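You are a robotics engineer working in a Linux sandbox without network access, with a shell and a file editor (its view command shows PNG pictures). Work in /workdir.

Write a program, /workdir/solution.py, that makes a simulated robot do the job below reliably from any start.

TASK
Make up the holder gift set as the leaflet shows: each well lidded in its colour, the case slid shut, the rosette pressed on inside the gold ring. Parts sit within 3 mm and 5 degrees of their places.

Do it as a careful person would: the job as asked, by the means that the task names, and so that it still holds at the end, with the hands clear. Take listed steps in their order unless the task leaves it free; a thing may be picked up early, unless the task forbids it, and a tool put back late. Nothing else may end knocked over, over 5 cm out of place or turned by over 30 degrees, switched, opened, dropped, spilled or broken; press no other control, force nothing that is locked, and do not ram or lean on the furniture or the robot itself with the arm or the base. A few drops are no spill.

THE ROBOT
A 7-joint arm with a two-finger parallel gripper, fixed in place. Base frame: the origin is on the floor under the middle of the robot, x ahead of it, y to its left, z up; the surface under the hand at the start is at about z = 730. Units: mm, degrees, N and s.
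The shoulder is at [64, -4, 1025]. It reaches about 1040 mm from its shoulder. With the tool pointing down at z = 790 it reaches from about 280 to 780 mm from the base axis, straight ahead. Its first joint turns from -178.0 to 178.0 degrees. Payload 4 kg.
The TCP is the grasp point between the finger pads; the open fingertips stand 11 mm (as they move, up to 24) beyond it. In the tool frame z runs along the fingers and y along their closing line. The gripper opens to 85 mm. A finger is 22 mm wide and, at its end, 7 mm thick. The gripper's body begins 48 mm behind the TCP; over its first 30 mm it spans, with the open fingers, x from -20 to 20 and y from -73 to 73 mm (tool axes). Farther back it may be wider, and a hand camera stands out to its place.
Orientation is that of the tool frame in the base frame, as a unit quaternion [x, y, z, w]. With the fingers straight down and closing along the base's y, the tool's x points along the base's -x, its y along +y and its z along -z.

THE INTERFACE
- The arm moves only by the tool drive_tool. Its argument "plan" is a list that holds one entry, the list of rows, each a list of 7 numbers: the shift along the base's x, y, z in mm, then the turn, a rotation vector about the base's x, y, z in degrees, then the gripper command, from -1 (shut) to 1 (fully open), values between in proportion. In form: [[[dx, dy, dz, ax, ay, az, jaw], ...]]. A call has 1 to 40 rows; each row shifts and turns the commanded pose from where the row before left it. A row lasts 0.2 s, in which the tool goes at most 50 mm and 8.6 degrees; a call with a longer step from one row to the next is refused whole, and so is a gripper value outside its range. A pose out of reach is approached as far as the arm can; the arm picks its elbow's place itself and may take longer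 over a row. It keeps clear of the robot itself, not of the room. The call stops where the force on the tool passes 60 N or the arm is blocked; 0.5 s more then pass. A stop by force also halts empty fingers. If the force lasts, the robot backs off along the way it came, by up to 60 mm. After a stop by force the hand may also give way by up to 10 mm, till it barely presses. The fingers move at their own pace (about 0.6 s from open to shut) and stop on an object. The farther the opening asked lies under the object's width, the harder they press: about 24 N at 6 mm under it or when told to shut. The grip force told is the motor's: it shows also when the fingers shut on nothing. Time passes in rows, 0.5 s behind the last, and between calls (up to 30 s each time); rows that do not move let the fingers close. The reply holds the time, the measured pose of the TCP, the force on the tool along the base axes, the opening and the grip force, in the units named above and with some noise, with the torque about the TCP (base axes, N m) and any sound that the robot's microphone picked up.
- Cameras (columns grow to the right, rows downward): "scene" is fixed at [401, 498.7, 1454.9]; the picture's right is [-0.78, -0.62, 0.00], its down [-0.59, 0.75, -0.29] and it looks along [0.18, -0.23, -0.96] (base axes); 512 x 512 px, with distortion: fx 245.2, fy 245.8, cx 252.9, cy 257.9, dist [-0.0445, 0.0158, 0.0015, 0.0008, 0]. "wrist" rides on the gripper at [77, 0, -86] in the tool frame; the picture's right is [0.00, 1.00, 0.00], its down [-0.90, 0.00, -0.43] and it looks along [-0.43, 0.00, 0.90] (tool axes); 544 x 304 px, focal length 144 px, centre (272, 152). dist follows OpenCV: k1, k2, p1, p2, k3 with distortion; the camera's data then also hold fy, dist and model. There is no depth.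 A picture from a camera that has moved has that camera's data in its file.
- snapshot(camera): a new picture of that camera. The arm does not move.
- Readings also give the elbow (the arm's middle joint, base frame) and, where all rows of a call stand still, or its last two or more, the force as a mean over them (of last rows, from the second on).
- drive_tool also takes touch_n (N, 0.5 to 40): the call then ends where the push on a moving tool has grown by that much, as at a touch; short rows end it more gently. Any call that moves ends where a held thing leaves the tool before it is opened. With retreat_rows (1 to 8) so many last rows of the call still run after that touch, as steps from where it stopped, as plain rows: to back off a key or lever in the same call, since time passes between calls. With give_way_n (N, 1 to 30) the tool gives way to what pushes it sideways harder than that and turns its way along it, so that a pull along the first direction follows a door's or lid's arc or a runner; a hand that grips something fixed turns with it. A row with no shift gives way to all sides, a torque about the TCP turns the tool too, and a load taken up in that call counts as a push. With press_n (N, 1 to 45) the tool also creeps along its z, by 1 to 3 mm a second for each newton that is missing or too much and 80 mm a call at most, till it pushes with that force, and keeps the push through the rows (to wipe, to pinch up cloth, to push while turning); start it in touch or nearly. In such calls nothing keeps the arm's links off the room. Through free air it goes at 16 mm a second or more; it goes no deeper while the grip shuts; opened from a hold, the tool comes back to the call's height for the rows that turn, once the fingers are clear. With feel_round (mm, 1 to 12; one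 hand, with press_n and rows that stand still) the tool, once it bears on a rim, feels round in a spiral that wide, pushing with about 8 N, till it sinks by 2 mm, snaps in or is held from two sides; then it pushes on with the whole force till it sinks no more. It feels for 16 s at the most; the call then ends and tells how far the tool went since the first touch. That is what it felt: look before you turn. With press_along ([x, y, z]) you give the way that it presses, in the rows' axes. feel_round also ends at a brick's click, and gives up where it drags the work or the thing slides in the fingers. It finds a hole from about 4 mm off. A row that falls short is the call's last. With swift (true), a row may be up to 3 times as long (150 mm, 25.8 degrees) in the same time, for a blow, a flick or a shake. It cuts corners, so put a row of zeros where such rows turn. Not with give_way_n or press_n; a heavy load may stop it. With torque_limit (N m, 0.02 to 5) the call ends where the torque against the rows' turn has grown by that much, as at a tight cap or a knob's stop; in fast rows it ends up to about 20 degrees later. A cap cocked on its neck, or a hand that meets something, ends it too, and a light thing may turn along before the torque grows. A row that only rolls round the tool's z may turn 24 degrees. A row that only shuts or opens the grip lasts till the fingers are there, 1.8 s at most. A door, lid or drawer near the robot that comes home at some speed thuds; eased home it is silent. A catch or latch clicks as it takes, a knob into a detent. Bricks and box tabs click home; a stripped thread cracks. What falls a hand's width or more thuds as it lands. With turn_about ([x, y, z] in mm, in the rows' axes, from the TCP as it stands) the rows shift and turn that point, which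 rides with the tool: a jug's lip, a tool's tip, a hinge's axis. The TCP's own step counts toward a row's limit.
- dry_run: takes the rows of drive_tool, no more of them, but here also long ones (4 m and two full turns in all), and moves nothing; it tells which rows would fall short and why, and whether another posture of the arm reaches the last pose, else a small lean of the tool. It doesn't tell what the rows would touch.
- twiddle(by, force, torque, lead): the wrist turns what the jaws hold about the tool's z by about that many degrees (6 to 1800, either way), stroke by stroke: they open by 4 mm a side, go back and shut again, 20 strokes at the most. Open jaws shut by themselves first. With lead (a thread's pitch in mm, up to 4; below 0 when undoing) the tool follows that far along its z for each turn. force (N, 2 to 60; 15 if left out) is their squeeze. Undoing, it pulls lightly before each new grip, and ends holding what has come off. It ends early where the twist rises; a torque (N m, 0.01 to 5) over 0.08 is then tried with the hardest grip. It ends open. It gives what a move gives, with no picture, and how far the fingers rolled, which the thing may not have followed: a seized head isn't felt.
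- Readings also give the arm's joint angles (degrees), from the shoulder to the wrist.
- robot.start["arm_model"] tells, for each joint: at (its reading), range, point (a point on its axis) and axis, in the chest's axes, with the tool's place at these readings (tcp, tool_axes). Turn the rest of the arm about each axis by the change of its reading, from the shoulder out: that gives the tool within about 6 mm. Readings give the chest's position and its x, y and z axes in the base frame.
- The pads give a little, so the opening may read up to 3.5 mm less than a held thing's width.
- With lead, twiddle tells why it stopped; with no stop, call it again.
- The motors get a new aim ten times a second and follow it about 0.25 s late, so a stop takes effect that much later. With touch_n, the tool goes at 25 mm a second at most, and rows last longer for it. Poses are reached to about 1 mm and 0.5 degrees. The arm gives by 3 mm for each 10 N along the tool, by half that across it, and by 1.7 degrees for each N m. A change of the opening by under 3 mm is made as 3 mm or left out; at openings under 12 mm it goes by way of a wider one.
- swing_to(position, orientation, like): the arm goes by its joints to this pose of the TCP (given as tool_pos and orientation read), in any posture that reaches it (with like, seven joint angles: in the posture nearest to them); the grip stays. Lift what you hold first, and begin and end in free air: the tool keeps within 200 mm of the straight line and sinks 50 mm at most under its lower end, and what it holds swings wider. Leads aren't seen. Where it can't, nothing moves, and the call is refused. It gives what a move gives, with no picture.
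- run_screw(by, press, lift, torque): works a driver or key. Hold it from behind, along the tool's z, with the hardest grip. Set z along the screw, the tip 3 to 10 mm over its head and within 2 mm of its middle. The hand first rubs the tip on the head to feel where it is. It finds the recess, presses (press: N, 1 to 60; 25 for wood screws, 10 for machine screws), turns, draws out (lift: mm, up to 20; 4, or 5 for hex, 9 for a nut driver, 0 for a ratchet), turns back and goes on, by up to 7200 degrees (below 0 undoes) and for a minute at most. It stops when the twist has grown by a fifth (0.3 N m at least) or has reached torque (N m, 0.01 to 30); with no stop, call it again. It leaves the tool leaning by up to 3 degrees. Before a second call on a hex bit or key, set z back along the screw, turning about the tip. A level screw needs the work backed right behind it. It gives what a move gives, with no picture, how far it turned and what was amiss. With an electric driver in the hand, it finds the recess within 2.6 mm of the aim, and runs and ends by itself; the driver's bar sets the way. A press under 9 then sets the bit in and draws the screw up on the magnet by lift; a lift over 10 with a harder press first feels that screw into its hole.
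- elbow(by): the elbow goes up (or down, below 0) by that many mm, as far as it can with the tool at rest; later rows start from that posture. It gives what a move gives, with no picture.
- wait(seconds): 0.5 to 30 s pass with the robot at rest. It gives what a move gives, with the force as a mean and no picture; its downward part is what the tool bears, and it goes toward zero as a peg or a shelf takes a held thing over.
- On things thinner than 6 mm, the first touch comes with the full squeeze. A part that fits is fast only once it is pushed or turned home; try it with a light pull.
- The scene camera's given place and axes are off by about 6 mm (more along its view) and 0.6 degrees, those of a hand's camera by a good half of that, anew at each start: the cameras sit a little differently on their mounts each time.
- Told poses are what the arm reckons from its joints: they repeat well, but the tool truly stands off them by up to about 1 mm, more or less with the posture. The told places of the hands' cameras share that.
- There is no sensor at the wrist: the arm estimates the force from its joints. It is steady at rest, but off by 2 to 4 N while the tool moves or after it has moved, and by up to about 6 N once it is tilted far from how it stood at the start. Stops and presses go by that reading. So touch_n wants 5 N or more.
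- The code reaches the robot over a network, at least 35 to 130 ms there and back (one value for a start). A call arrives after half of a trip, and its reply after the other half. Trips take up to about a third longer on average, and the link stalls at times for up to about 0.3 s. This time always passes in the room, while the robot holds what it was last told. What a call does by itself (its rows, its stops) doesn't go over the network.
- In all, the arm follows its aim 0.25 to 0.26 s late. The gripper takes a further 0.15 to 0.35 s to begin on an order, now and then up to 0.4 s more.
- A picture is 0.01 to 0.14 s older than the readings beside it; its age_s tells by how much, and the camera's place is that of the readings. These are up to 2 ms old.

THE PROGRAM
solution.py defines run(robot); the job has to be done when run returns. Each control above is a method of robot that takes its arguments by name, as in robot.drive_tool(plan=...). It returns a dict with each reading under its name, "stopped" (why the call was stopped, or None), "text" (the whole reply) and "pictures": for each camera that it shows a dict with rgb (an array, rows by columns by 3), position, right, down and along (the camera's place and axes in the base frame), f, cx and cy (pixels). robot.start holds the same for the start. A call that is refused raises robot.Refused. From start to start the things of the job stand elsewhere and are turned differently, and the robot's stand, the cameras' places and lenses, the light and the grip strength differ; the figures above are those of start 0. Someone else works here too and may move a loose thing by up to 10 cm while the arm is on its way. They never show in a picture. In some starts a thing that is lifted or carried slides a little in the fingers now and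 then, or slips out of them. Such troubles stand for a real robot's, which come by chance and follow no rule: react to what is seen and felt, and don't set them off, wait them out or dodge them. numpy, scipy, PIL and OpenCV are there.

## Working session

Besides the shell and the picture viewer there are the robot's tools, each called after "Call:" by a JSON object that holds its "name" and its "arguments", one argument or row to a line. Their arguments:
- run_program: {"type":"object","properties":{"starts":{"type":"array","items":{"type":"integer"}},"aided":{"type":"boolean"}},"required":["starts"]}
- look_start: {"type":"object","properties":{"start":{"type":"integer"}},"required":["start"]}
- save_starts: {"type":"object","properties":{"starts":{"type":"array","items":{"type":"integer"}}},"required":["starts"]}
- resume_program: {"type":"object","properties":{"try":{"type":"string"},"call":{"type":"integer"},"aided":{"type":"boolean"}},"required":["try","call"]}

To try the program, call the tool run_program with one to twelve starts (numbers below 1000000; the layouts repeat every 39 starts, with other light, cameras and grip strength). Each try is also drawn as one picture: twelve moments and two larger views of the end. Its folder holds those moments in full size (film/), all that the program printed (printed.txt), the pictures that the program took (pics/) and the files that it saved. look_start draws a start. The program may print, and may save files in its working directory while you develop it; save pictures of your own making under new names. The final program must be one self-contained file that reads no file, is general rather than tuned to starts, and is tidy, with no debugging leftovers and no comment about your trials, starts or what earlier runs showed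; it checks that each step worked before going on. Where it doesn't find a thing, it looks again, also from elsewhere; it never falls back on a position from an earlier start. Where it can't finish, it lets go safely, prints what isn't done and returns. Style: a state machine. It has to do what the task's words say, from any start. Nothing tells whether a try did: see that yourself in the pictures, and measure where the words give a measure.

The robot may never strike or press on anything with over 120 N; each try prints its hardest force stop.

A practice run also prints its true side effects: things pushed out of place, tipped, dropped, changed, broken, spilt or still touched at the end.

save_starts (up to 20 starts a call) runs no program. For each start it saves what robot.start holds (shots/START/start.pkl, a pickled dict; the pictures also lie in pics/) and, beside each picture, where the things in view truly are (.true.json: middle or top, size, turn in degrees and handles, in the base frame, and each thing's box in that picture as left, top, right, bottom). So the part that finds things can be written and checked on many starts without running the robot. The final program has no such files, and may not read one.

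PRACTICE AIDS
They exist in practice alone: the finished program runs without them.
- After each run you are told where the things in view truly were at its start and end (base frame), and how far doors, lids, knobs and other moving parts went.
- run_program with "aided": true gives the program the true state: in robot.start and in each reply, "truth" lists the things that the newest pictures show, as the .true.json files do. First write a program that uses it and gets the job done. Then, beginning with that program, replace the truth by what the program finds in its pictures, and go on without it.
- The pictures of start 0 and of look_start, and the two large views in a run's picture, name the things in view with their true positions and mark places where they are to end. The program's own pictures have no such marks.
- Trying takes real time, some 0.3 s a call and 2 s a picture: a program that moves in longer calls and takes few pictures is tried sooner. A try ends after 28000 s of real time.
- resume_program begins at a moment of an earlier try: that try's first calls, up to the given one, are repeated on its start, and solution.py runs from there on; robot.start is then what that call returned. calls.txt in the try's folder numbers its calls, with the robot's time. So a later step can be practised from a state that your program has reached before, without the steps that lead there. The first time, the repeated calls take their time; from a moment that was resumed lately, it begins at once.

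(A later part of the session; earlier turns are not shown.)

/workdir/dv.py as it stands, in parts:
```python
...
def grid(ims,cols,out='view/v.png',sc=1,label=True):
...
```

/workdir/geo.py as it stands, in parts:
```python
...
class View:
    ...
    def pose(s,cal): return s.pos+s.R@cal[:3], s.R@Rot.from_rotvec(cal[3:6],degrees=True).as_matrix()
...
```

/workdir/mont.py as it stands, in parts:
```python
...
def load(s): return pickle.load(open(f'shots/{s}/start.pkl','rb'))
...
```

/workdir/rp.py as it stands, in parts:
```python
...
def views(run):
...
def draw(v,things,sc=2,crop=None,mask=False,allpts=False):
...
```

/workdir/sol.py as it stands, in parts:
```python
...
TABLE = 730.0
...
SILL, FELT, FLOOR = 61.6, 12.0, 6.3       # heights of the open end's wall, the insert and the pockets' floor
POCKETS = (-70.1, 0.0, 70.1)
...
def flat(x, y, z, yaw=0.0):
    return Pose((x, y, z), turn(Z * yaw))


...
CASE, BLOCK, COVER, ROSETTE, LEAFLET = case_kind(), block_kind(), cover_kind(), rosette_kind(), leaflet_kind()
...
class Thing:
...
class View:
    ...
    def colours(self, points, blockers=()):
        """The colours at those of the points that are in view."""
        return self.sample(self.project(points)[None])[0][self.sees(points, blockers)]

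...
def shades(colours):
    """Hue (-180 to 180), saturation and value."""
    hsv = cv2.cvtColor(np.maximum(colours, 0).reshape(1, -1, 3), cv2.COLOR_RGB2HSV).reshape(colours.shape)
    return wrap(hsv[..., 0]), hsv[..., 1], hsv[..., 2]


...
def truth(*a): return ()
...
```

```bash
cd /workdir && sed -n 371,700p src/h_job.py
```

```text
        _, self.goal = plan_put(kind, self.hold, self.goals(), self.solids())
        if self.goal is None or leans(self.hold) or self.mending:
            self.target = part
            return self.rest
        if kind is COVER:
            self.ferry(self.goal @ Pose(X * 25))
            return self.insert
        self.travel(within_reach(self.goal.shifted(Z * 20) @ self.hold))
        return self.seat

    def rest(self):
        """Put the part down on the table, to take it again in a way that suits its place."""
        kind, solids, goals = self.step.kind, self.solids(), self.goals()
        later = sorted(((cost + plan_put(kind, hold, goals, solids)[0], hold) for cost, hold in HANDLES[kind].holds
                        if not leans(hold)), key=lambda option: option[0])[:4]
        _, pose = plan_rest(self.target, self.hold, later, self.bench, solids)
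        if pose is None:
            raise GiveUp(f"there is no room to take the {kind.name} anew")
        note("  rest at", self.bench.frame.inverse()(pose.p), pose.yaw - self.bench.frame.yaw)  # DEV
        if kind is COVER:
            self.ferry(pose.shifted(Z * 20))
        else:
            self.travel(within_reach(pose.shifted(Z * 20) @ self.hold))
        self.held(self.look(1))
        self.go(pose.shifted(Z * 10) @ self.hold, step=8, spin=3)
        self.lower(16)
        self.let_go()
        self.mending = False
        self.bench.loose.append(Thing(kind, pose))
        return self.choose

    # ---- states: blocks and lids

    def seat(self):
        arm = self.arm
        view = self.look(1)
        part = self.held(view)
        for solid in part.solids:
            view.block_out(solid, 3)
        hand = self.case_shift([view], self.placed()) @ self.goal @ self.hold
        self.ease(hand.shifted(Z * 10))
        for offset in RETRIES:
            arm.shift(hand.p + self.bench.frame.R @ (*offset, 10) - arm.aim.p)
            self.lower(14, 6)
            note("  touch", offset, arm.pose.p - hand.p, arm.force)  # DEV
            self.check_grip()
            if arm.pose.p[2] - hand.p[2] < 3:
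                break
        else:
            arm.press(9, 3, feel_round=4)
            note("  FELT", arm.pose.p - hand.p, arm.force)  # DEV
        if self.step.base:
            arm.stir(1.8, 5)
            note("  stirred", arm.pose.p - hand.p, arm.force)  # DEV
        self.let_go()
        return self.inspect

    def inspect(self):
        """Check from two sides that the part sits in its place."""
        step, place = self.step, self.place_of(self.step)
        x = self.bench.frame.inverse()(place.p)[0]
        self.arm.set_jaws(60)
        views = [self.look_from(x + side, 20, 215) for side in (-40, 40)]
        shift = self.case_shift(views, self.placed())
        blockers = self.bench.case.solids + self.placed()
        part = refine(Thing(step.kind, shift @ place), views, (3, 3, 3, 4, 4, 3 if step.kind.period else 0), (5, 4, 3, 2, 2), blockers)
        if part.score < 0.55:
            levels = [self.bench.case.pose @ Pose(Z * z) for z in (FELT, FLOOR + BLOCK_SIZE[2])]
            strays = [stray for stray in find_strays(views, step.kind, levels, blockers)
                      if all(gap(stray.pose.p, other.result.pose.p) > 12 for other in self.steps if other.result and other.kind is step.kind)]
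            part = max([part, *strays], key=lambda thing: thing.score)
        part.pose = shift.inverse() @ part.pose
        off = place.inverse() @ part.pose
        note("  result", part.score, off.p, turn_of(off.R), *truth(part))  # DEV
        if part.score < 0.55:
            return self.survey
        if np.abs(off.p).max() > 3 or np.abs(turn_of(off.R)).max() > 4.5:
            self.target = part
            return self.mend
        step.result = part
        return self.choose

    def mend(self):
        """Take a part that sits awry out again."""
        self.step.attempt()
        _, self.hold = plan_take(self.target, self.solids())
        if self.hold is None:
            raise GiveUp(f"the {self.step.kind.name} sits awry, and can't be taken out")
        self.mending = True
        self.arm.set_jaws(HANDLES[self.step.kind].release)
        self.travel(within_reach(self.target.pose @ self.hold @ Pose(Z * -70)))
        return self.grasp

    # ---- states: the cover

    def draw_cover(self):
        """Lift the cover; if it leans on the case, draw it away first."""
        arm, case = self.arm, self.bench.case.pose
        front = self.target.pose([(COVER_ENDS[0], y, 0) for y in (-60, 0, 60)])
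        if self.bench.bulk[0].distance(front).min() < 3:
            arm.shift(Z * 4)
            arm.shift(case.R[:, 0] * (CASE_SIZE[0] + 15 - case.inverse()(front)[:, 0].min()), 4, touch_n=15)
        self.rise(max(FERRY - self.target.pose.p[2], 25))

    def insert(self):
        """Feed the cover's front edge into the grooves; if it meets wood, try again a little to the side."""
        arm, case = self.arm, self.bench.case.pose
        front = np.array([COVER_ENDS[0], 0, 0])
        self.held(self.look(1))
        for side, up in ((0, 0), (0, 1.8), (0, -1.8), (2, 0), (-2, 0), (2, 1.8), (-2, 1.8), (2, -1.8), (-2, -1.8), (0, 3.6), (0, -3.6)):
            goal = case @ Pose((0, side, up)) @ MOUTH
            self.go(goal @ self.hold, step=8, spin=2)
            for _ in range(3):
                miss = goal(front) - self.held(self.look(1)).pose(front)
                note("  front", case.R.T @ miss)  # DEV
                if np.abs((case.R.T @ miss)[1:]).max() < 0.7:
                    break
                arm.shift(miss)
            entered = arm.shift(case.R @ (X * -24), 1.5, touch_n=6)
            note("  entered", entered, arm.force)  # DEV
            self.check_grip()
            if entered:
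                return self.slide
            arm.shift(case.R @ (X * 10), 4)
        raise GiveUp("the cover doesn't go into its grooves")

    def slide(self):
        """Run the cover in until the grooves carry it."""
        arm, case = self.arm, self.bench.case.pose
        lip = np.array([LIP[0], 0, 0])
        for _ in range(4):
            at = case.inverse()(self.held(self.look(1)).pose(lip))
            note("  lip", at, arm.force)  # DEV
            arm.shift(case.R @ (0, np.clip(-at[1], -2, 2), np.clip(SHUT.p[2] + 0.5 - at[2], -3, 3)), 1)
            through = arm.shift(case.R @ (X * (LIP[0] + 100 - at[0])), 4, touch_n=10)
            self.check_grip()
            if through:
                break
        self.laden = False
        arm.grip(HANDLES[COVER].release)
        arm.shift(Z * 2)
        return self.shut

    def shut(self):
        """With the jaws open around the lip, push the cover home."""
        arm, case = self.arm, self.bench.case.pose
        way = case.inverse()((arm.pose @ self.hold.inverse()).p)[0]
        if arm.shift(case.R @ (X * -way), 5, touch_n=10):
            arm.shift(case.R @ (X * -14), 1.5, touch_n=10)
        note("  home", case.inverse()((arm.pose @ self.hold.inverse()).p), arm.force)  # DEV
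        arm.shift(case.R @ (X * 5))
        self.rise(30)
        return self.check_top

    def reach_lip(self):
        """Bring the open jaws down around the lip of a cover that isn't quite home."""
        self.step.attempt()
        home = self.bench.case.pose @ SHUT
        _, self.hold = plan_take(self.target, self.bench.solids(self.target), lambda hold: strain(home @ hold))
        if self.hold is None:
            raise GiveUp("the cover's lip is out of reach")
        hand = self.target.pose.shifted(Z * 2) @ self.hold
        self.arm.set_jaws(HANDLES[COVER].release)
        self.travel(within_reach(hand @ Pose(Z * -36)))
        return self.shut if self.arm.move(hand, step=6, touch_n=7) else self.check_top

    def check_top(self):
        """Look from above whether the cover is home and, at the last step, whether the rosette is in the ring."""
        case, sliding = self.bench.case, self.steps[-2]
        self.arm.set_jaws(60)
        view = self.look_from(0, 0, 210)
        home = self.case_shift([view], Thing(COVER, case.pose @ SHUT).solids) @ case.pose @ SHUT
        cover = match_fretwork(view, Thing(COVER, home @ Pose(X * 60)), 70)
        cover = match_fretwork(view, refine(cover, [view], (4, 1, 1, 0.3, 0.3, 0.5), (4, 3, 2, 2), case.solids), 0)
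        off = home.inverse() @ cover.pose
        note("  result", cover.score, off.p, turn_of(off.R), *truth(cover))  # DEV
        sliding.result = None
        if cover.score < 0.4 or np.abs(off.p[1:]).max() > 3:
            return self.choose
        self.bench.loose = [thing for thing in self.bench.loose if thing.kind is not COVER]
        if off.p[0] > 1:
            self.target = cover
            return self.reach_lip
        sliding.result = cover
        return self.choose if self.step is sliding else self.judge_rosette(view)

    # ---- states: the rosette

    def herd(self):
        """Push the rosette one stretch nearer to the table's edge, or go on to take it there."""
        arm, bench = self.arm, self.bench
        arm.set_jaws(60)
        view = self.look_at(self.target.pose.p, 190)
        if self.sight_target(view) > 30:
            return self.choose
        along, inset, _ = bench.edge.inverse()(self.target.pose.p)
        if inset < 130:
            edge = refine(Thing(EDGE, bench.edge @ Pose(X * along)), [view], (0, 5, 0, 0, 0, 1), (5, 4, 3, 2), self.target.solids)
            note("  edge", edge.score, *describe(bench.edge @ Pose(X * along), bench.edge @ Pose(X * along), edge.pose))  # DEV
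            bench.edge = edge.pose if edge.score > 0.5 else bench.edge
            along, inset, _ = bench.edge.inverse()(self.target.pose.p)
        note("  inset", inset)  # DEV
        if inset < INSET + 3:
            self.target.pose = bench.edge @ flat(along, inset + 2, 0)       # the outer pad is to touch first
            self.hold = self.plan(self.target)[1]
            if self.hold:
                return self.pinch
        stuck = self.pushed_from is not None and gap(self.pushed_from, self.target.pose.p) < 2
        self.pushed_from = self.target.pose.p
        hands = plan_herding(self.target, bench, bench.solids(self.target), stuck)
        if hands is None:
            raise GiveUp("the rosette can't be brought to the table's edge")
        self.shove(*hands)
        return self.choose

    def shove(self, start, end):
        """Push the target along with the parted fingertips.  False if something was in the way."""
        arm = self.arm
        way = (end.p - start.p) / gap(end.p, start.p)
        note("  push", self.bench.frame.R.T @ (end.p - start.p), "tip", 180 - start.tilt)  # DEV
        arm.set_jaws(FORK)
        self.travel(within_reach(start.shifted(Z * 32)), start.p[2] + 75)
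        through = arm.move(start, step=5, touch_n=5)
        if through:
            through = arm.shift(end.p - arm.aim.p, min(6, gap(end.p, start.p) / 6), touch_n=PUSH_FORCE)
            note("  pushed", self.bench.frame.R.T @ (arm.pose.p - end.p), self.bench.frame.R.T @ arm.force)  # DEV
            self.target.pose = flat(*(arm.pose(Z * fingertip(FORK)) + way * FORK_LEAD)[:2], self.target.pose.p[2])
            arm.shift(way * -5)
        self.rise(30)
        return through

    def pinch(self):
        """Take the overhanging rosette.  It is easily crushed, so each bite of the jaws goes only a little deeper."""
        arm, handle = self.arm, HANDLES[ROSETTE]
        hand = self.target.pose @ self.hold
        arm.set_jaws(handle.gape)
        self.travel(hand @ Pose(Z * -36), TABLE + 90)
        self.ease(hand @ Pose(Z * -30))
        if arm.move(hand, step=4, touch_n=5):
            for asked in np.arange(handle.width + 5, handle.width - 3, -0.4):
                arm.grip(asked + 3.2)
                arm.grip(asked)
                note("  squeeze", float(asked), arm.opening, arm.squeeze)  # DEV
                if arm.squeeze > 0.4 and arm.mean_squeeze() > 0.8:
                    self.hold = self.target.pose.inverse() @ arm.pose
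                    self.bench.forget(self.target)
                    self.laden = True
                    return self.stick
        arm.grip(handle.gape)
        self.go(hand @ Pose(Z * -40), step=8)
        return self.choose

    def stick(self):
        """Bring the rosette over the ring, and let it go just clear of the cover."""
        arm, cover = self.arm, self.step.base.result
        self.rise(14)
        self.go(arm.aim.shifted(self.bench.frame.R[:, 1] * 50), step=15)
        _, goal = plan_put(ROSETTE, self.hold, self.goals(), self.bench.solids())
        self.travel(goal.shifted(Z * 20) @ self.hold, TABLE + 115)
        view = self.look(1)
        blockers = self.bench.case.solids + Thing(ROSETTE, view.hand @ self.hold.inverse()).solids
        seen = refine(cover, [view], (2, 2, 0.7, 0.3, 0.3, 0.4), (3, 2, 2), blockers)
        note("  over", seen.score, *describe(cover.pose, cover.pose, seen.pose), *truth(Thing(ROSETTE, view.hand @ self.hold.inverse())))  # DEV
        hand = (goal @ self.hold).shifted((seen.pose.p - cover.pose.p) * (1, 1, 0) * (seen.score > 0.4))
        self.ease(hand.shifted(Z * 4))
        arm.move(hand, step=1.5, touch_n=5)
        note("  touch", arm.pose.p - hand.p, arm.force)  # DEV
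        self.let_go()
        self.pressed = False
        return self.check_top

    def judge_rosette(self, view):
        """The state that the rosette's place on the cover calls for."""
        cover = self.step.base.result
        spot = rosette_on_cover(view, cover)
        if spot is None:
            return self.choose
        self.target = Thing(ROSETTE, cover.pose @ Pose(spot))
        miss = np.linalg.norm(spot)
        note("  ring", spot, self.pressed, *truth(self.target), *ring_truth())  # DEV
        if miss > (2.7 if self.pressed or len(self.nudges) > 1 else 2.3) and len(self.nudges) < 8:
            return self.nudge
        if not self.pressed:
            return self.press
        if miss > 3:
            raise GiveUp("the rosette is off the ring's middle")
        self.step.result = self.target
        return self.choose

    def nudge(self):
        """Push the rosette to the ring's middle; if it didn't follow the last time, a little further, to get it loose."""
        ring, at = self.step.base.result.pose.p, self.target.pose.p
        miss = gap(ring, at)
        stuck = bool(self.nudges) and abs(self.nudges[-1] - miss) < 0.8
        self.nudges.append(miss)
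        hands = plan_shove(at, ring + (ring - at) / miss * 2.5 * stuck, self.bench.solids(), 5)[1]
        if hands is None:
            raise GiveUp("the rosette lies where it can't be pushed into the ring")
        self.shove(*hands)
        self.pressed = False
        return self.check_top

    def press(self):
        arm = self.arm
        axes = arm.pose.R
        top = Pose(self.target.pose(Z * ROSETTE_SIZE[1]) + Z * 11 * abs(axes[2, 0]) - axes[:, 2] * fingertip(0), axes)
        self.step.attempt()
        arm.set_jaws(0)
        self.travel(top.shifted(Z * 15), TABLE + 125)
        self.ease(top.shifted(Z * 3))
        arm.press(PRESS_FORCE, 20)
        note("  pressed", arm.pose.p - top.p, arm.force)  # DEV
        self.pressed = arm.force[2] > 0.6 * PRESS_FORCE
        self.rise(25)
        return self.check_top

    def finish(self):
        """Leave nothing in the fingers, and the hand well above the table."""
        if self.laden:
            self.arm.shift(Z * (TABLE - self.arm.pose.p[2]), 5, touch_n=6)
            self.let_go()
        self.rise(max(0, TABLE + 220 - self.arm.pose.p[2]))


def run(robot):
    Job(robot).run()
```

```bash
cd /workdir && cat build.py dev.py exp16.py mB.py rp.py dv.py sm.py ed.py
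```

```text
import sys,glob,re,pickle,base64
parts=''.join(open(f).read() for f in sorted(glob.glob('src/*.py')))
extra=[]
for a in sys.argv[1:]:
    if a.endswith('.py'): extra.append(open(a).read())
    else:   # RUN:CALL[:STATE]
        run,call,*name=a.split(':'); st=pickle.load(open(f'runs/{run}/states.pkl','rb'))[int(call)]
        n,b=st[0] if not name else next((s for s in st if s[0]==name[0]),(name[0],st[0][1]))
        extra.append(f'\nRESUME=({n!r},{base64.b64encode(b)!r},{call})\n'); print('resume in',n)
clean=''.join(l for l in parts.splitlines(True) if not l.rstrip().endswith('# DEV'))
open('solution.py','w').write(''.join([parts]+extra) if extra else clean)
open('sol.py','w').write(parts+'\ndef note(*a): pass\ndef describe(*a): return ()\ndef truth(*a): return ()\ndef ring_truth(): return ()\ndef checkpoint(*a): pass\n')

# ---- dev wrapper
import pickle as _pk
np.set_printoptions(suppress=True,precision=1,linewidth=200)
class _Rec:
    def __init__(s, r): s.r=r; s.start=r.start; s.Refused=r.Refused; s.log=[('start',{},r.start)]
    def __getattr__(s, n):
        def f(**kw):
            out=getattr(s.r,n)(**kw); s.log.append((n,kw,out))
            if out.get('stopped') and 'changed by as much' not in out['stopped']: note('   STOP',out['stopped'][:110])
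            for l in out['text'].split('\n'):
                if l.startswith('sound') or 'heard' in l: note('   SOUND',l[:100])
            return out
        return f
_notes=[]
def note(*a):
    _notes.append(f"[{len(REC.log)-1+_OFFSET}] "+' '.join(f'{x:.2f}' if isinstance(x,float) else str(x) for x in a))
def describe(pivot, old, new):
    rel = pivot.inverse() @ new @ old.inverse() @ pivot
    return rel.p, turn_of(rel.R)
def truth(thing):
    key={'block':'block','cover':'sliding','rosette':'rosette','case':'case'}.get(thing.kind.name,'knobbed')
    mid={'block':(0,0,16.3),'cover':(4.6,0,5.5),'rosette':(0,0,10.5),'case':(0,0,36.5)}.get(thing.kind.name,(0,0,12.8))
    c=thing.pose(mid); ts=[t for t in (REC.log[-1][2].get('truth') or []) if key in t['name']]
    if not ts: return ()
    t=min(ts,key=lambda t:np.linalg.norm(c-t['centre']))
    return 'ERR',turn(Z*45)@(c-t['centre']),'yaw %.1f'%wrap(thing.pose.yaw-t['yaw'],thing.kind.period or 1e-9),'tilt',t['tilt']
import io,base64,zlib,traceback
_G=globals(); _states={}; _OFFSET=0
_KINDS={k.name:k for k in [CASE,BLOCK,COVER,ROSETTE,LEAFLET,EDGE,*LIDS.values()]}
class _P(_pk.Pickler):
    def persistent_id(s,o):
        if isinstance(o,Kind): return 'K'+o.name
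        if o is REC: return 'R'
        if isinstance(o,type) and _G.get(o.__name__) is o: return 'C'+o.__name__
class _U(_pk.Unpickler):
    def persistent_load(s,i): return _KINDS[i[1:]] if i[0]=='K' else REC if i=='R' else _G[i[1:]]
def checkpoint(job,state):
    note('==',state.__name__)
    f=io.BytesIO(); _P(f).dump({k:v for k,v in job.__dict__.items() if isinstance(v,Pose) or not callable(v)}); _states.setdefault(len(REC.log)-1+_OFFSET,[]).append((state.__name__,zlib.compress(f.getvalue())))
RESUME=None
def restore():
    job=Job(REC); job.__dict__.update(_U(io.BytesIO(zlib.decompress(base64.b64decode(RESUME[1])))).load()); return job
def main(robot):
    job=Job(robot)
    if RESUME:
        job=restore(); job.find_case=getattr(job,RESUME[0])
    job.run()
def run(robot):
    global REC,_OFFSET
    REC=_Rec(robot)
    if RESUME: _OFFSET=RESUME[2]
    try: main(REC)
    finally:
        _pk.dump(REC.log,open('log.pkl','wb')); _pk.dump(_states,open('states.pkl','wb')); open('notes.txt','w').write('\n'.join(_notes)+'\n')
def ring_truth():
    t={x['name']:np.array(x['centre']) for x in REC.log[-1][2].get('truth') or []}
    if 'stick-on rosette' not in t or 'sliding fretwork lid' not in t: return ()
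    return 'TRUE',(turn(Z*45)@(t['stick-on rosette']-t['sliding fretwork lid']))[:2]+(4.6,0)

def around(job, spot):
    x,y,_=job.bench.frame.inverse()(spot); views=[]
    for dx,dy,h in ((0,0,230),(-120,0,200),(0,-120,200),(120,0,200),(0,90,220)):
        views.append(job.look_at(job.bench.frame((x+dx,y+dy,0)),h))
    return views
def main(r):
    job=Job(r); arm=job.arm
    seed=int(abs(r.start['pictures']['wrist']['rgb'].astype(int).sum()))%100000; rng=np.random.default_rng(seed)
    state=job.find_case; samples=[]; first=None
    while state:
        if state==job.carry:
            if first is None: first=int(rng.integers(0,3)) if MODE=='A' else int(rng.integers(3,7))
            k=job.steps.index(job.step)
            if k>=first:
                job.rise(25); job.held(job.look(1)); F=job.bench.frame
                side=rng.choice(3,p=[.55,.35,.1]); d=rng.uniform(-14,30)
                x,y=((rng.uniform(-100,100),-60+d),(-117+d,rng.uniform(-45,45)),(117-d,rng.uniform(-45,45)))[side]
                part=arm.aim@job.hold.inverse()
                for _ in range(50):
                    goal=flat(*F((x,y,0))[:2],TABLE+95,F.yaw+rng.choice([90,270])+rng.normal()*30)@job.hold
                    if strain(goal)<np.inf: break
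                job.travel(within_reach(goal)); job.laden=False; arm.grip(HANDLES[job.step.kind].gape+8); job.rise(40); arm.set_jaws(60)
                views=around(job,goal.p); i=len(r.log)-1
                samples.append(dict(call=i,kind=job.step.kind.name,spot=goal.p,placed=[(s.result.kind.name,s.result.pose.p,s.result.pose.R) for s in job.steps if isinstance(s.result,Thing) and s.result.score>0]))
                t=truth(Thing(job.step.kind,flat(*goal.p[:2],TABLE+20)))
                note('DROP',job.step.kind.name,side,float(d),*t)
                n=len([t for t in job.bench.loose if t.kind is job.step.kind])
                job.bench.update(views[0],goal.p,200,job.wanted())
                if len([t for t in job.bench.loose if t.kind is job.step.kind])<=n or job.step.tries>2:
                    job.step.result=Thing(job.step.kind,flat(0,0,0),0)
                    if k==(2 if MODE=='A' else 8): break
                state=job.choose; continue
        try: state=state()
        except Lost: state=job.recover
        except GiveUp as e: note('giveup',e); break
    _pk.dump(samples,open('samples.pkl','wb'))
MODE='B'
from sol import *
from dv import *
import re
np.set_printoptions(suppress=True,precision=2,linewidth=160)
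def views(run):
    txt=open(f'runs/{run}/notes.txt').read()
    m=re.search(r'case \[(.*?)\] (\S+) \S+ \[(.*?)\]',txt)
    eye=Eye(); L=log(run); out={}; op=85
    for i,(n,k,o) in enumerate(L):
        if 'gripper_width' in o: op=o['gripper_width']
        if n=='snapshot':
            if eye.grey is None: eye.grey=View(o['pictures']['wrist'],eye,op).grey; eye.mount=np.array(m[3].split(','),float)
            v=View(o['pictures']['wrist'],eye,op); v.truth=o.get('truth'); v.rgb=o['pictures']['wrist']['rgb']; v.opening=op; out[i]=v
    return out,Thing(CASE,flat(*map(float,m[1].split(',')),float(m[2])))
def draw(v,things,sc=2,crop=None,mask=False,allpts=False):
    im=np.clip(v.image*130,0,255)
    if mask: im[v.clear==0]+=(0,0,50)
    im=cv2.resize(np.clip(im,0,255).astype(np.uint8),None,fx=sc,fy=sc,interpolation=cv2.INTER_CUBIC)
    for t in things:
        P=t.pose(t.kind.outline.point); ok=v.sees(P,t.solids)|allpts
        for q in v.project(P[ok]):
            if np.abs(q).max()<3000: cv2.circle(im,tuple(((q+.5)*sc-.5).round().astype(int)),0 if sc<3 else 1,(0,255,255),-1)
    if crop is not None:
        c=((v.project(crop[0]) if len(crop[0])==3 else np.array(crop[0]))*sc).astype(int); w,h=crop[1:]
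        a=int(np.clip(c[0]-w//2,0,im.shape[1]-w));b=int(np.clip(c[1]-h//2,0,im.shape[0]-h)); im=im[b:b+h,a:a+w]
    return np.ascontiguousarray(im)
def ortho(v,pose,xr,yr,res,grid=5,gain=170):
    xs=np.arange(xr[0],xr[1],res); ys=np.arange(yr[1],yr[0],-res)
    P=pose(np.stack([*np.meshgrid(xs,ys),np.zeros((len(ys),len(xs)))],-1))
    im=(255*np.clip(v.sample(v.project(P))*gain/255,0,1)**.7).astype(np.uint8)
    if grid:
        for x in np.arange(np.ceil(xr[0]/grid)*grid,xr[1],grid):
            for y in np.arange(np.ceil(yr[0]/grid)*grid,yr[1],grid):
                cv2.circle(im,(int(round((x-xr[0])/res)),int(round((yr[1]-y)/res))),1,(0,0,255) if (x%10 or y%10) else (0,255,255),-1)
    return im
import pickle,cv2,numpy as np,glob,json
def log(run): return pickle.load(open(f'runs/{run}/log.pkl','rb'))
def pics(run): return [o['pictures']['wrist'] for n,k,o in log(run) if n=='snapshot']
def grid(ims,cols,out='view/v.png',sc=1,label=True):
    ims=[cv2.resize(i,None,fx=sc,fy=sc,interpolation=cv2.INTER_CUBIC if sc>1 else cv2.INTER_AREA) for i in ims]
    h=max(i.shape[0] for i in ims);w=max(i.shape[1] for i in ims)
    ims=[np.pad(i,((0,h-i.shape[0]),(0,w-i.shape[1]),(0,0))) for i in ims]
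    if label:
        for k,i in enumerate(ims): cv2.putText(i,str(label[k] if label is not True else k),(3,16),0,.55,(0,255,255),2)
    while len(ims)%cols: ims.append(ims[0]*0)
    cv2.imwrite(out,np.vstack([np.hstack(ims[i:i+cols]) for i in range(0,len(ims),cols)])[...,::-1])
import sys,glob,re,pickle,numpy as np
def vecs(l): return [np.array(v.split(),float) for v in re.findall(r'\[\s*(-?[\d.]+(?:\s+-?[\d.]+){2})\s*\]',l)]
for d in sorted(glob.glob(f'runs/{sys.argv[1]}*'),key=lambda d:int(d.split('start')[1])):
    lines=open(d+'/notes.txt').read().split('\n')
    states=[l.split()[-1] for l in lines if '== ' in l]
    print('#',d[5:],{s:states.count(s) for s in dict.fromkeys(states) if s in('hunt','recover','rest','mend','herd','nudge','right') or (s,states.count(s)) not in [('find_case',1),('calibrate',1),('survey',2),('grasp',10),('carry',10),('seat',9),('inspect',9),('insert',1),('slide',1),('shut',1),('pinch',1),('stick',1),('press',1),('check_top',3),('finish',1)] and s not in('choose','approach')}, open(d+'/printed.txt').read().replace('\n','; '))
    for l in lines:
        v=vecs(l); show=False
        if re.search(r'STOP|LOST|lies|FELT|SOUND|entered False|!',l) and 'it sank' not in l: show=True
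        elif re.search(r'\]   held ',l):
            sc=float(re.search(r' (\d\.\d\d) ',l)[1]); show=np.abs(v[0]).max()>2.5 or np.abs(v[1]).max()>2.5 or sc<0.35 or (len(v)>2 and np.abs(v[2]).max()>3)
        elif re.search(r'\]   (ring|pushed) ',l): show=' ring ' in l or np.abs(v[0]).max()>2.5
        elif ' result ' in l and len(v)>=2 and 'place' not in l: show=np.abs(v[0]).max()>2.3 or np.abs(v[1]).max()>3 or float(re.search(r' (\d\.\d\d) ',l)[1])<0.7
        elif ' grip ' in l: w=float(l.split()[2]); show=not(abs(w-45)<1 or abs(w-14.2)<1 or abs(w-11.8)<1)
        elif ' seen ' in l and len(v)>1: show=np.abs(v[1]).max()>3
        elif ' down ' in l: show=np.abs(v[0]).max()>2
        elif '] case [' in l: show=len(v)>0 and np.abs(v[-1]).max()>1.7
        if show: print('   ',re.sub(r'\s+',' ',l)[:150].replace('; the commanded pose is now the measured one',''))
    L=pickle.load(open(d+'/log.pkl','rb')); T=np.array([[1,-1],[1,1]])/2**.5
    for n,k,o in L[::-1]:
        t={x['name']:np.array(x['centre']) for x in o.get('truth') or []}
        if 'stick-on rosette' in t and 'sliding fretwork lid' in t and 'presentation case' in t:
            print('    END rosette-ring',(T@(t['stick-on rosette']-t['sliding fretwork lid'])[:2]+(4.6,0)).round(1),'cover-case',(T@(t['sliding fretwork lid']-t['presentation case'])[:2]-(4.6,0)).round(1)); break
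def sub(path, *pairs):
    path='src/'+path+'.py'; s=open(path).read()
    for a,b in pairs:
        assert s.count(a)==1,(path,a,s.count(a))
        s=s.replace(a,b)
    open(path,'w').write(s)
```

```bash
cd /workdir && grep -h DROP runs/057*/notes.txt runs/058*/notes.txt | cut -c1-120 | head -40; python3 - <<'E'
from rp import *
V,case=views('057_start19')
v=list(V.values())[-1]
for t in v.truth[:6]: print(t)
E
```

```text
[73] DROP block 0 17.19 ERR [ 20.5 -16.7 -20.7] yaw -87.0 tilt 72
[63] DROP block 0 24.67 ERR [  2.2 -12.4 -20.7] yaw -83.0 tilt 53
[83] DROP block 0 22.07 ERR [-22.1 -41.2   1.3] yaw 71.0 tilt 90
[37] DROP block 1 16.96 ERR [  0.1  -0.7 -52.7] yaw -68.0 tilt 0
[57] DROP block 0 15.23 ERR [-31.9 -54.1   1.3] yaw 84.0 tilt 90
[77] DROP block 0 -10.27 ERR [-69.8  32.4  14.3] yaw 40.0 tilt 90
[73] DROP block 1 18.69 ERR [-29.8  23.4  14.3] yaw -45.0 tilt 0
[73] DROP block 2 2.63 ERR [ -0.8   1.  -47.7] yaw -65.0 tilt 7
[103] DROP red lid 0 6.88 ERR [ -0.6  -0.6 -53.2] yaw -0.0 tilt 0
[123] DROP yellow lid 0 6.13 ERR [ 21.9 -37.2  -4.2] yaw -0.0 tilt 169
[143] DROP green lid 1 11.60 ERR [ -6.8   4.1 -12.2] yaw 0.0 tilt 80
[163] DROP yellow lid 0 -12.47 ERR [-0.8 17.1 19.8] yaw -0.0 tilt 136
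[183] DROP green lid 1 8.06 ERR [-12.1  33.6 -12.2] yaw 0.0 tilt 75
[203] DROP red lid 1 10.92 ERR [-13.8 -13.5 -27.2] yaw -0.0 tilt 50
[101] DROP red lid 1 23.70 ERR [ -1.5   0.1 -26.2] yaw -0.0 tilt 36
[121] DROP yellow lid 0 3.62 ERR [ 16.3 -56.1  -5.2] yaw -0.0 tilt 180
[141] DROP green lid 2 1.92 ERR [  1.1  -1.1 -42.2] yaw -0.0 tilt 0
[161] DROP yellow lid 0 15.23 ERR [  8.4  -7.8 -24.2] yaw -0.0 tilt 59
[181] DROP green lid 0 -5.06 ERR [-31.2 -27.3 -24.2] yaw -0.0 tilt 59
[201] DROP green lid 0 12.95 ERR [ -1.  -10.  -24.2] yaw -0.0 tilt 61
[221] DROP red lid 0 -8.82 ERR [ 2.9 17.8 20.8] yaw -0.0 tilt 135
[114] DROP yellow lid 0 -9.81 ERR [ 1.5 17.1 20.8] yaw 0.0 tilt 135
[142] DROP green lid 1 -8.68 ERR [46.9 -4.5 19.8] yaw -0.0 tilt 136
[162] DROP yellow lid 0 -5.47 ERR [112.7  21.3  20.8] yaw 0.0 tilt 135
[182] DROP green lid 1 18.98 ERR [ -1.2   3.2 -14.2] yaw -0.0 tilt 74
[202] DROP red lid 1 -7.53 ERR [ 22.7 -28.6  19.8] yaw 0.0 tilt 180
[135] DROP green lid 0 18.06 ERR [-36.8 -18.3  -4.2] yaw -0.0 tilt 170
[155] DROP yellow lid 1 -11.42 ERR [-60.8  16.6 -12.2] yaw -0.0 tilt 0
[175] DROP yellow lid 0 -5.22 ERR [-0.1 16.  11.8] yaw 0.0 tilt 82
[195] DROP green lid 2 -10.78 ERR [128.2   0.4 -12.2] yaw -0.0 tilt 0
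[215] DROP red lid 0 -10.10 ERR [-1.5  9.5 11.8] yaw 0.0 tilt 90
{'name': 'waxed holder block', 'centre': [629.0, 214.0, 787.0], 'size': [92.0, 45.0, 33.0], 'yaw': -93.0, 'tilt': 72, 'foot_top_z': [736.0, 837.0]}
{'name': 'waxed holder block', 'centre': [596.0, 285.0, 752.0], 'size': [92.0, 45.0, 33.0], 'yaw': -135.0, 'tilt': 0, 'foot_top_z': [736.0, 769.0]}
{'name': 'waxed holder block', 'centre': [547.0, 333.0, 752.0], 'size': [92.0, 45.0, 33.0], 'yaw': -135.0, 'tilt': 0, 'foot_top_z': [736.0, 769.0]}
{'name': 'knobbed lid', 'centre': [518.0, 176.0, 743.0], 'size': [42.0, 42.0, 26.0], 'yaw': -115.0, 'tilt': 0, 'foot_top_z': [730.0, 755.0]}
{'name': 'knobbed lid', 'centre': [434.0, 131.0, 743.0], 'size': [42.0, 42.0, 26.0], 'yaw': 26.0, 'tilt': 0, 'foot_top_z': [730.0, 755.0]}
{'name': 'knobbed lid', 'centre': [552.0, 92.0, 743.0], 'size': [42.0, 42.0, 26.0], 'yaw': -94.0, 'tilt': 0, 'foot_top_z': [730.0, 755.0]}
```

```bash
cd /workdir && cat > t19.py <<'E'
from rp import *
import glob,sys
def samples(pat):
    out=[]
    for d in sorted(glob.glob('runs/'+pat)):
        run=d[5:]; V,case=views(run)
        for s in pickle.load(open(d+'/samples.pkl','rb')):
            ks=[k for k in V if k<=s['call']][-5:]
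            out.append((run,s,[V[k] for k in ks],case))
    return out
if __name__=='__main__':
    S=samples(sys.argv[1])[int(sys.argv[2]):int(sys.argv[3])]
    ims=[]
    for run,s,vs,case in S:
        for v in vs:
            ims.append(draw(v,[],sc=2,crop=(np.r_[s['spot'][:2],TABLE+20],300,220)))
    grid(ims,5,label=[f'{i//5}' for i in range(len(ims))])
E
python3 t19.py '057*' 0 8
```

```text
(no output)
```

View /workdir/view/v.png

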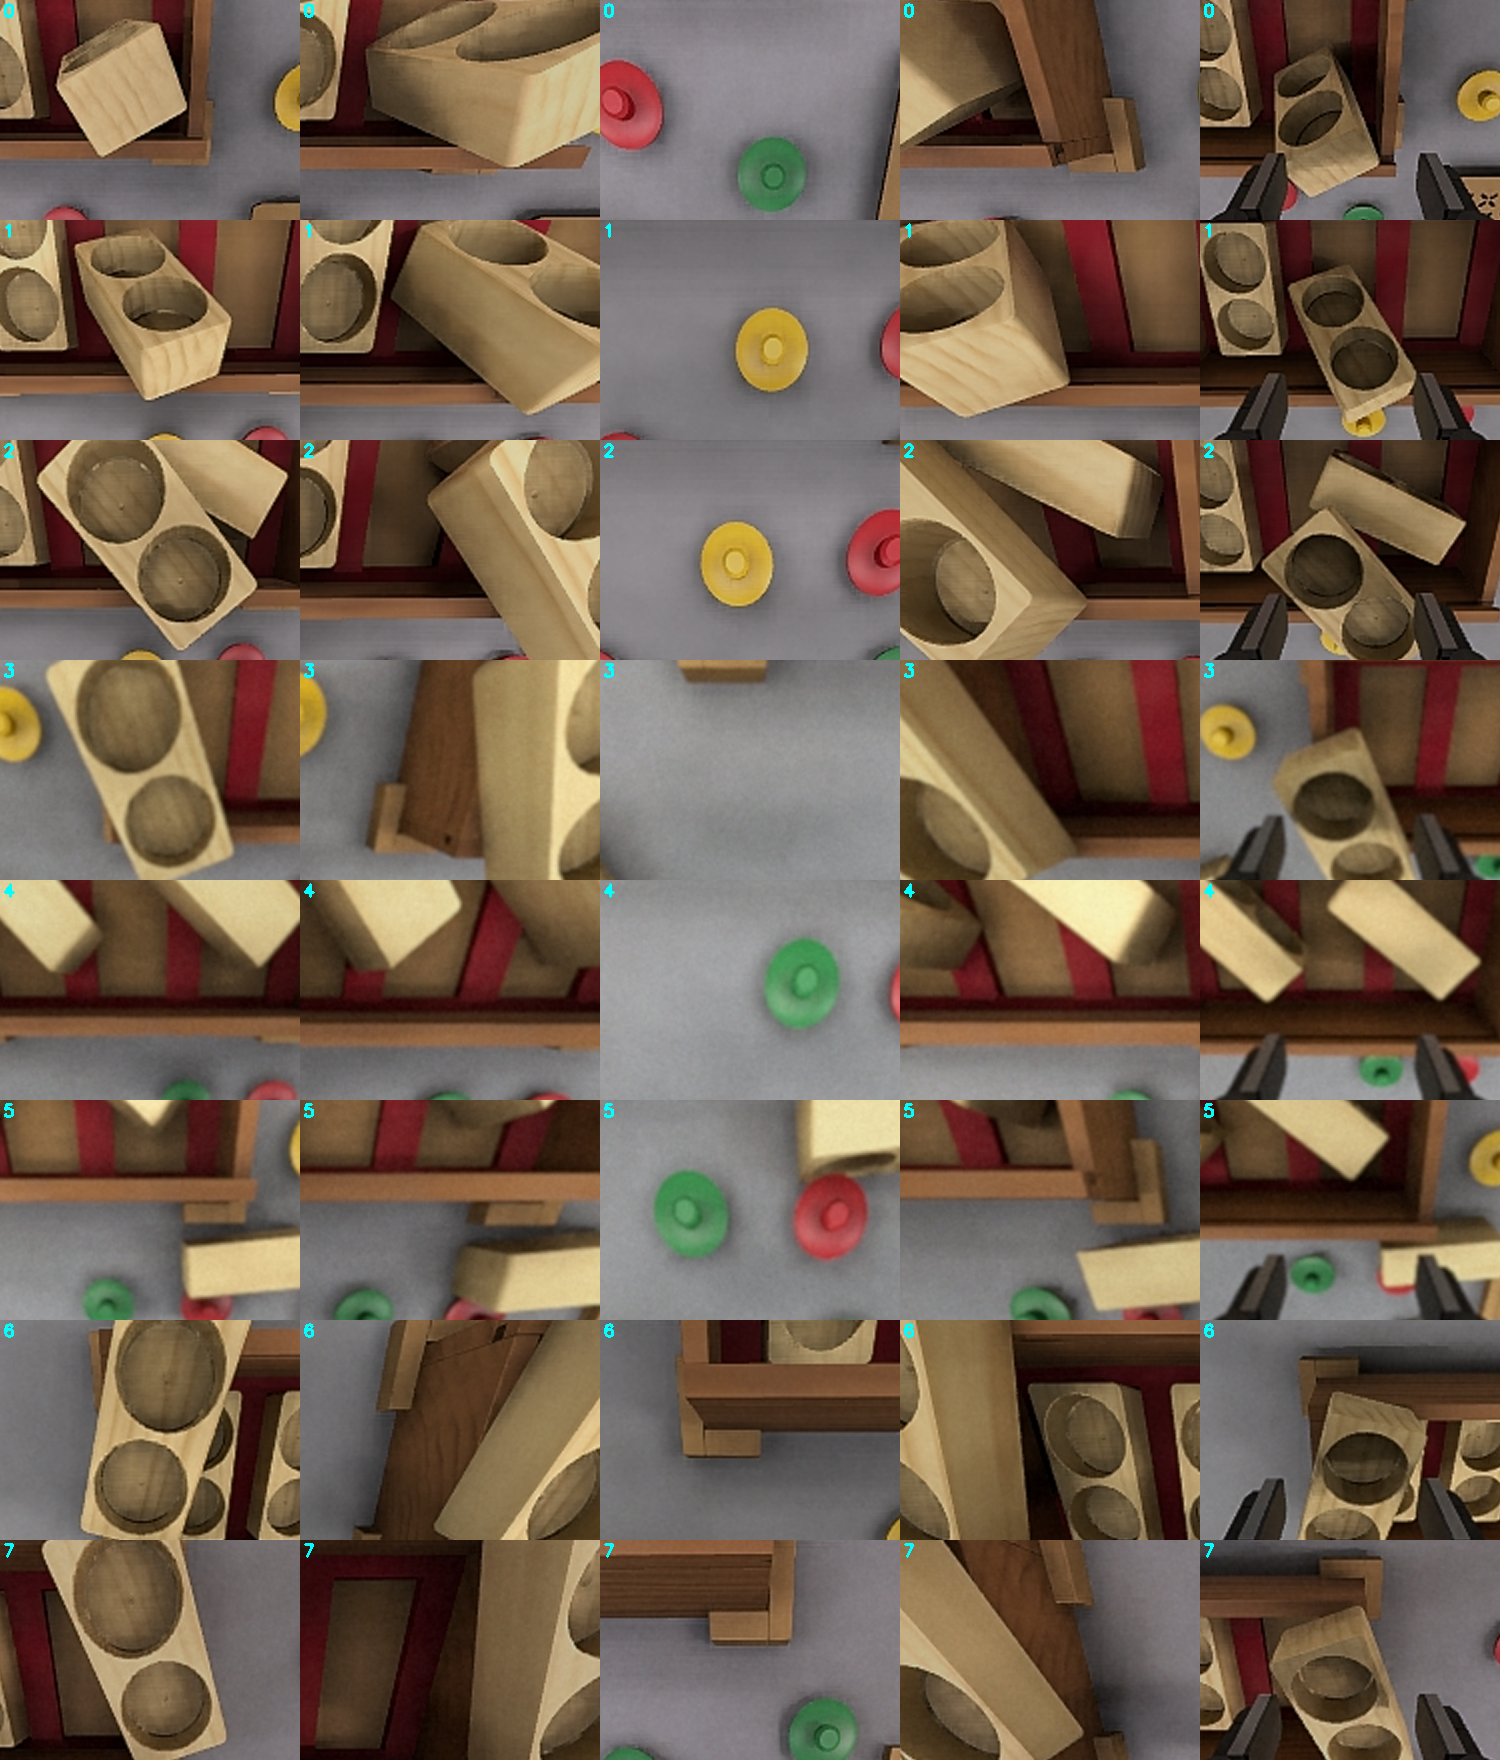

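```bash
cd /workdir && cat > t20.py <<'E'
from t19 import *
S=samples('058*'); ims=[]; lab=[]
for n,(run,s,vs,case) in enumerate(S):
    ts=[t for v in vs for t in v.truth if 'knobbed' in t['name']]
    note_=[l for l in open(f'runs/{run}/notes.txt') if l.startswith(f"[{s['call']}] DROP")][0]
    tilt=int(note_.split()[-1])
    t=min([t for t in ts if t['tilt']==tilt],key=lambda t:np.linalg.norm(np.array(t['centre'][:2])-s['spot'][:2]))
    for v in (vs[0],vs[4]): ims.append(draw(v,[],sc=2,crop=(np.array(t['centre']),190,150))); lab.append(f'{n} {tilt}')
grid(ims,8,label=lab)
E
python3 t20.py
```

```text
(no output)
```

View /workdir/view/v.png

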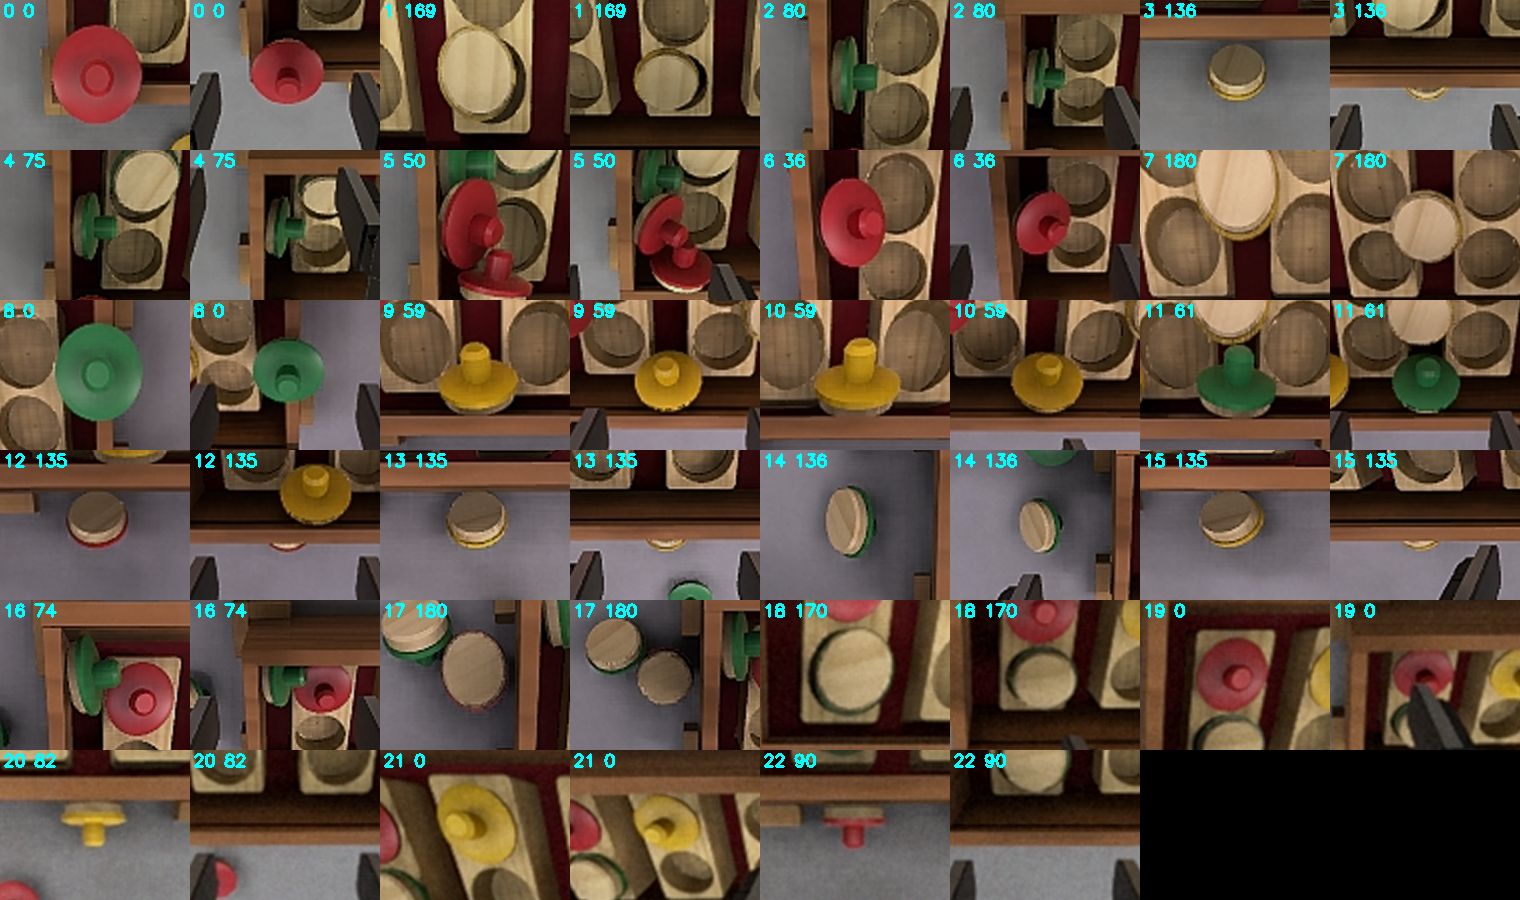

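```bash
cd /workdir && cat > t21.py <<'E'
from rp import *
import glob
rng=np.random.default_rng(0)
def st(c):
    if len(c)<5: return ' '*30
    h,s,v=shades(np.array(c,np.float32)); q=lambda a:np.percentile(a,[5,95])
    return '%3.0f-%3.0f %.2f-%.2f %.2f-%.2f|'%(*q(h),*q(s),*q(v))
print('blocktop / blockside / pocket / wall in / walltop / felt')
for d in sorted(glob.glob('runs/05[678]*'))[:15]:
    run=d[5:]; V,case=views(run); txt=open(d+'/notes.txt').read()
    calls=[int(m) for m in re.findall(r'\[(\d+)\]   result',txt)][:1]
    C={k:[] for k in 'tspwrf'}
    if not calls: continue
    b=Thing(BLOCK,case.pose@flat(POCKETS[0],0,FLOOR,90)); bl=case.solids+b.solids
    for k in [k for k in V if k<=calls[0]][-2:]:
        v=V[k]
        C['t']+=list(v.colours(b.pose([(x,y,32.6) for x in (-41,0,41) for y in (-17,17,-19,19)]),bl))
        C['s']+=list(v.colours(b.pose([(x,y,z) for x in range(-40,41,10) for y in (-22.5,22.5) for z in (12,20,27)]),bl))
        C['p']+=list(v.colours(case.pose([(x,y,FLOOR) for x in (-10,0,10,60,70,80) for y in range(-35,36,10)]),bl))
        C['w']+=list(v.colours(case.pose([(x,y,z) for x in range(-100,101,10) for y in (-55.4,55.4) for z in (25,40,55)]),bl))
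        C['r']+=list(v.colours(case.pose([(x,y,73) for x in range(-100,101,10) for y in (-60,60)]),bl))
        C['f']+=list(v.colours(case.pose([(x,y,FELT) for x in (-35,35) for y in range(-40,41,5)]),bl))
    print(run[-2:],*[st(C[k]) for k in 'tspwrf'])
E
python3 t21.py
```

```text
blocktop / blockside / pocket / wall in / walltop / felt
11  37- 41 0.38-0.46 0.87-1.48|  20- 40 0.38-0.87 0.23-1.30|  30- 34 0.48-0.53 0.66-0.93|  19- 28 0.58-0.86 0.17-0.61|  25- 28 0.53-0.59 0.80-1.15|  -5-  5 0.69-0.85 0.49-0.91|
14  37- 43 0.35-0.46 0.77-1.40|  20- 39 0.41-0.93 0.17-1.17|  30- 34 0.49-0.52 0.70-0.95|  20- 26 0.59-0.82 0.16-0.67|  25- 29 0.50-0.57 0.78-1.20|  -6-  2 0.70-0.80 0.55-0.93|
15  36- 39 0.37-0.43 0.88-1.61|  19- 38 0.39-0.77 0.27-1.23|  30- 32 0.48-0.52 0.65-1.07|  21- 26 0.61-0.80 0.22-0.69|  24- 27 0.52-0.58 0.80-1.33|  -6-  8 0.70-0.81 0.56-1.07|
16  32- 35 0.38-0.46 0.78-1.45|  14- 33 0.36-0.80 0.14-1.25|  26- 30 0.49-0.54 0.61-0.92|  17- 26 0.57-0.87 0.18-0.66|  21- 25 0.53-0.60 0.73-1.15|  -6-  4 0.72-0.91 0.42-0.91|
18  36- 40 0.38-0.45 0.84-1.54|  21- 38 0.39-0.76 0.27-1.33|  31- 32 0.47-0.53 0.59-0.99|  21- 26 0.61-0.84 0.19-0.80|  25- 27 0.51-0.59 0.83-1.21|  -5-  8 0.70-0.85 0.53-0.98|
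35  37- 42 0.37-0.46 0.78-1.39|  21- 39 0.39-0.98 0.19-1.25|  30- 34 0.50-0.56 0.58-0.89|  18- 27 0.62-0.92 0.16-0.60|  25- 28 0.53-0.60 0.77-1.06|  -4-  9 0.72-0.91 0.51-0.85|
19  33- 36 0.37-0.46 0.81-1.53|  17- 36 0.38-0.71 0.25-1.17|  28- 30 0.48-0.52 0.68-0.96|  20- 25 0.58-0.82 0.17-0.66|  23- 26 0.52-0.58 0.82-1.21|  -6- -1 0.70-0.81 0.50-0.95|
20  36- 38 0.37-0.45 0.71-1.49|  10- 35 0.40-0.97 0.09-1.22|  29- 31 0.49-0.53 0.67-0.92|  21- 25 0.59-0.79 0.20-0.64|  24- 27 0.53-0.59 0.75-1.19|  -5- -2 0.71-0.80 0.55-0.90|
22  37- 40 0.38-0.45 0.84-1.62|  10- 37 0.39-0.91 0.11-1.12|  30- 32 0.49-0.55 0.60-1.04|  20- 26 0.60-0.85 0.17-0.67|  24- 27 0.53-0.60 0.73-1.24|  -5- 10 0.71-0.92 0.49-1.02|
23  32- 36 0.36-0.47 0.77-1.44|   1- 34 0.40-1.00 0.09-1.21|  27- 30 0.49-0.54 0.62-0.92|  19- 25 0.61-0.85 0.18-0.59|  22- 26 0.52-0.59 0.81-1.05|  -6-  8 0.71-0.98 0.51-0.89|
24  37- 41 0.36-0.47 0.85-1.61|   4- 38 0.41-0.97 0.06-1.14|  31- 33 0.49-0.53 0.63-1.01|  21- 26 0.59-0.81 0.20-0.71|  25- 28 0.53-0.59 0.77-1.28|  -5-  5 0.70-0.94 0.47-1.01|
25  31- 33 0.38-0.49 0.83-1.57|   8- 31 0.42-1.00 0.12-1.20|  25- 27 0.50-0.54 0.70-0.99|  19- 23 0.61-0.84 0.20-0.63|  20- 23 0.53-0.59 0.78-1.21|  -6-  1 0.72-0.85 0.57-0.97|
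27  30- 33 0.38-0.46 0.84-1.48|  11- 34 0.36-0.85 0.11-1.44|  26- 28 0.48-0.53 0.68-0.97|  20- 24 0.61-0.80 0.21-0.63|  21- 24 0.52-0.58 0.82-1.15|  -6-  1 0.71-0.87 0.56-0.94|
28  34- 41 0.40-0.47 0.81-1.60|  17- 39 0.43-1.00 0.18-1.20|  29- 34 0.50-0.57 0.64-0.98|  18- 28 0.61-0.90 0.17-0.71|  24- 28 0.53-0.60 0.81-1.22|  -5- 14 0.72-0.85 0.54-0.97|
```

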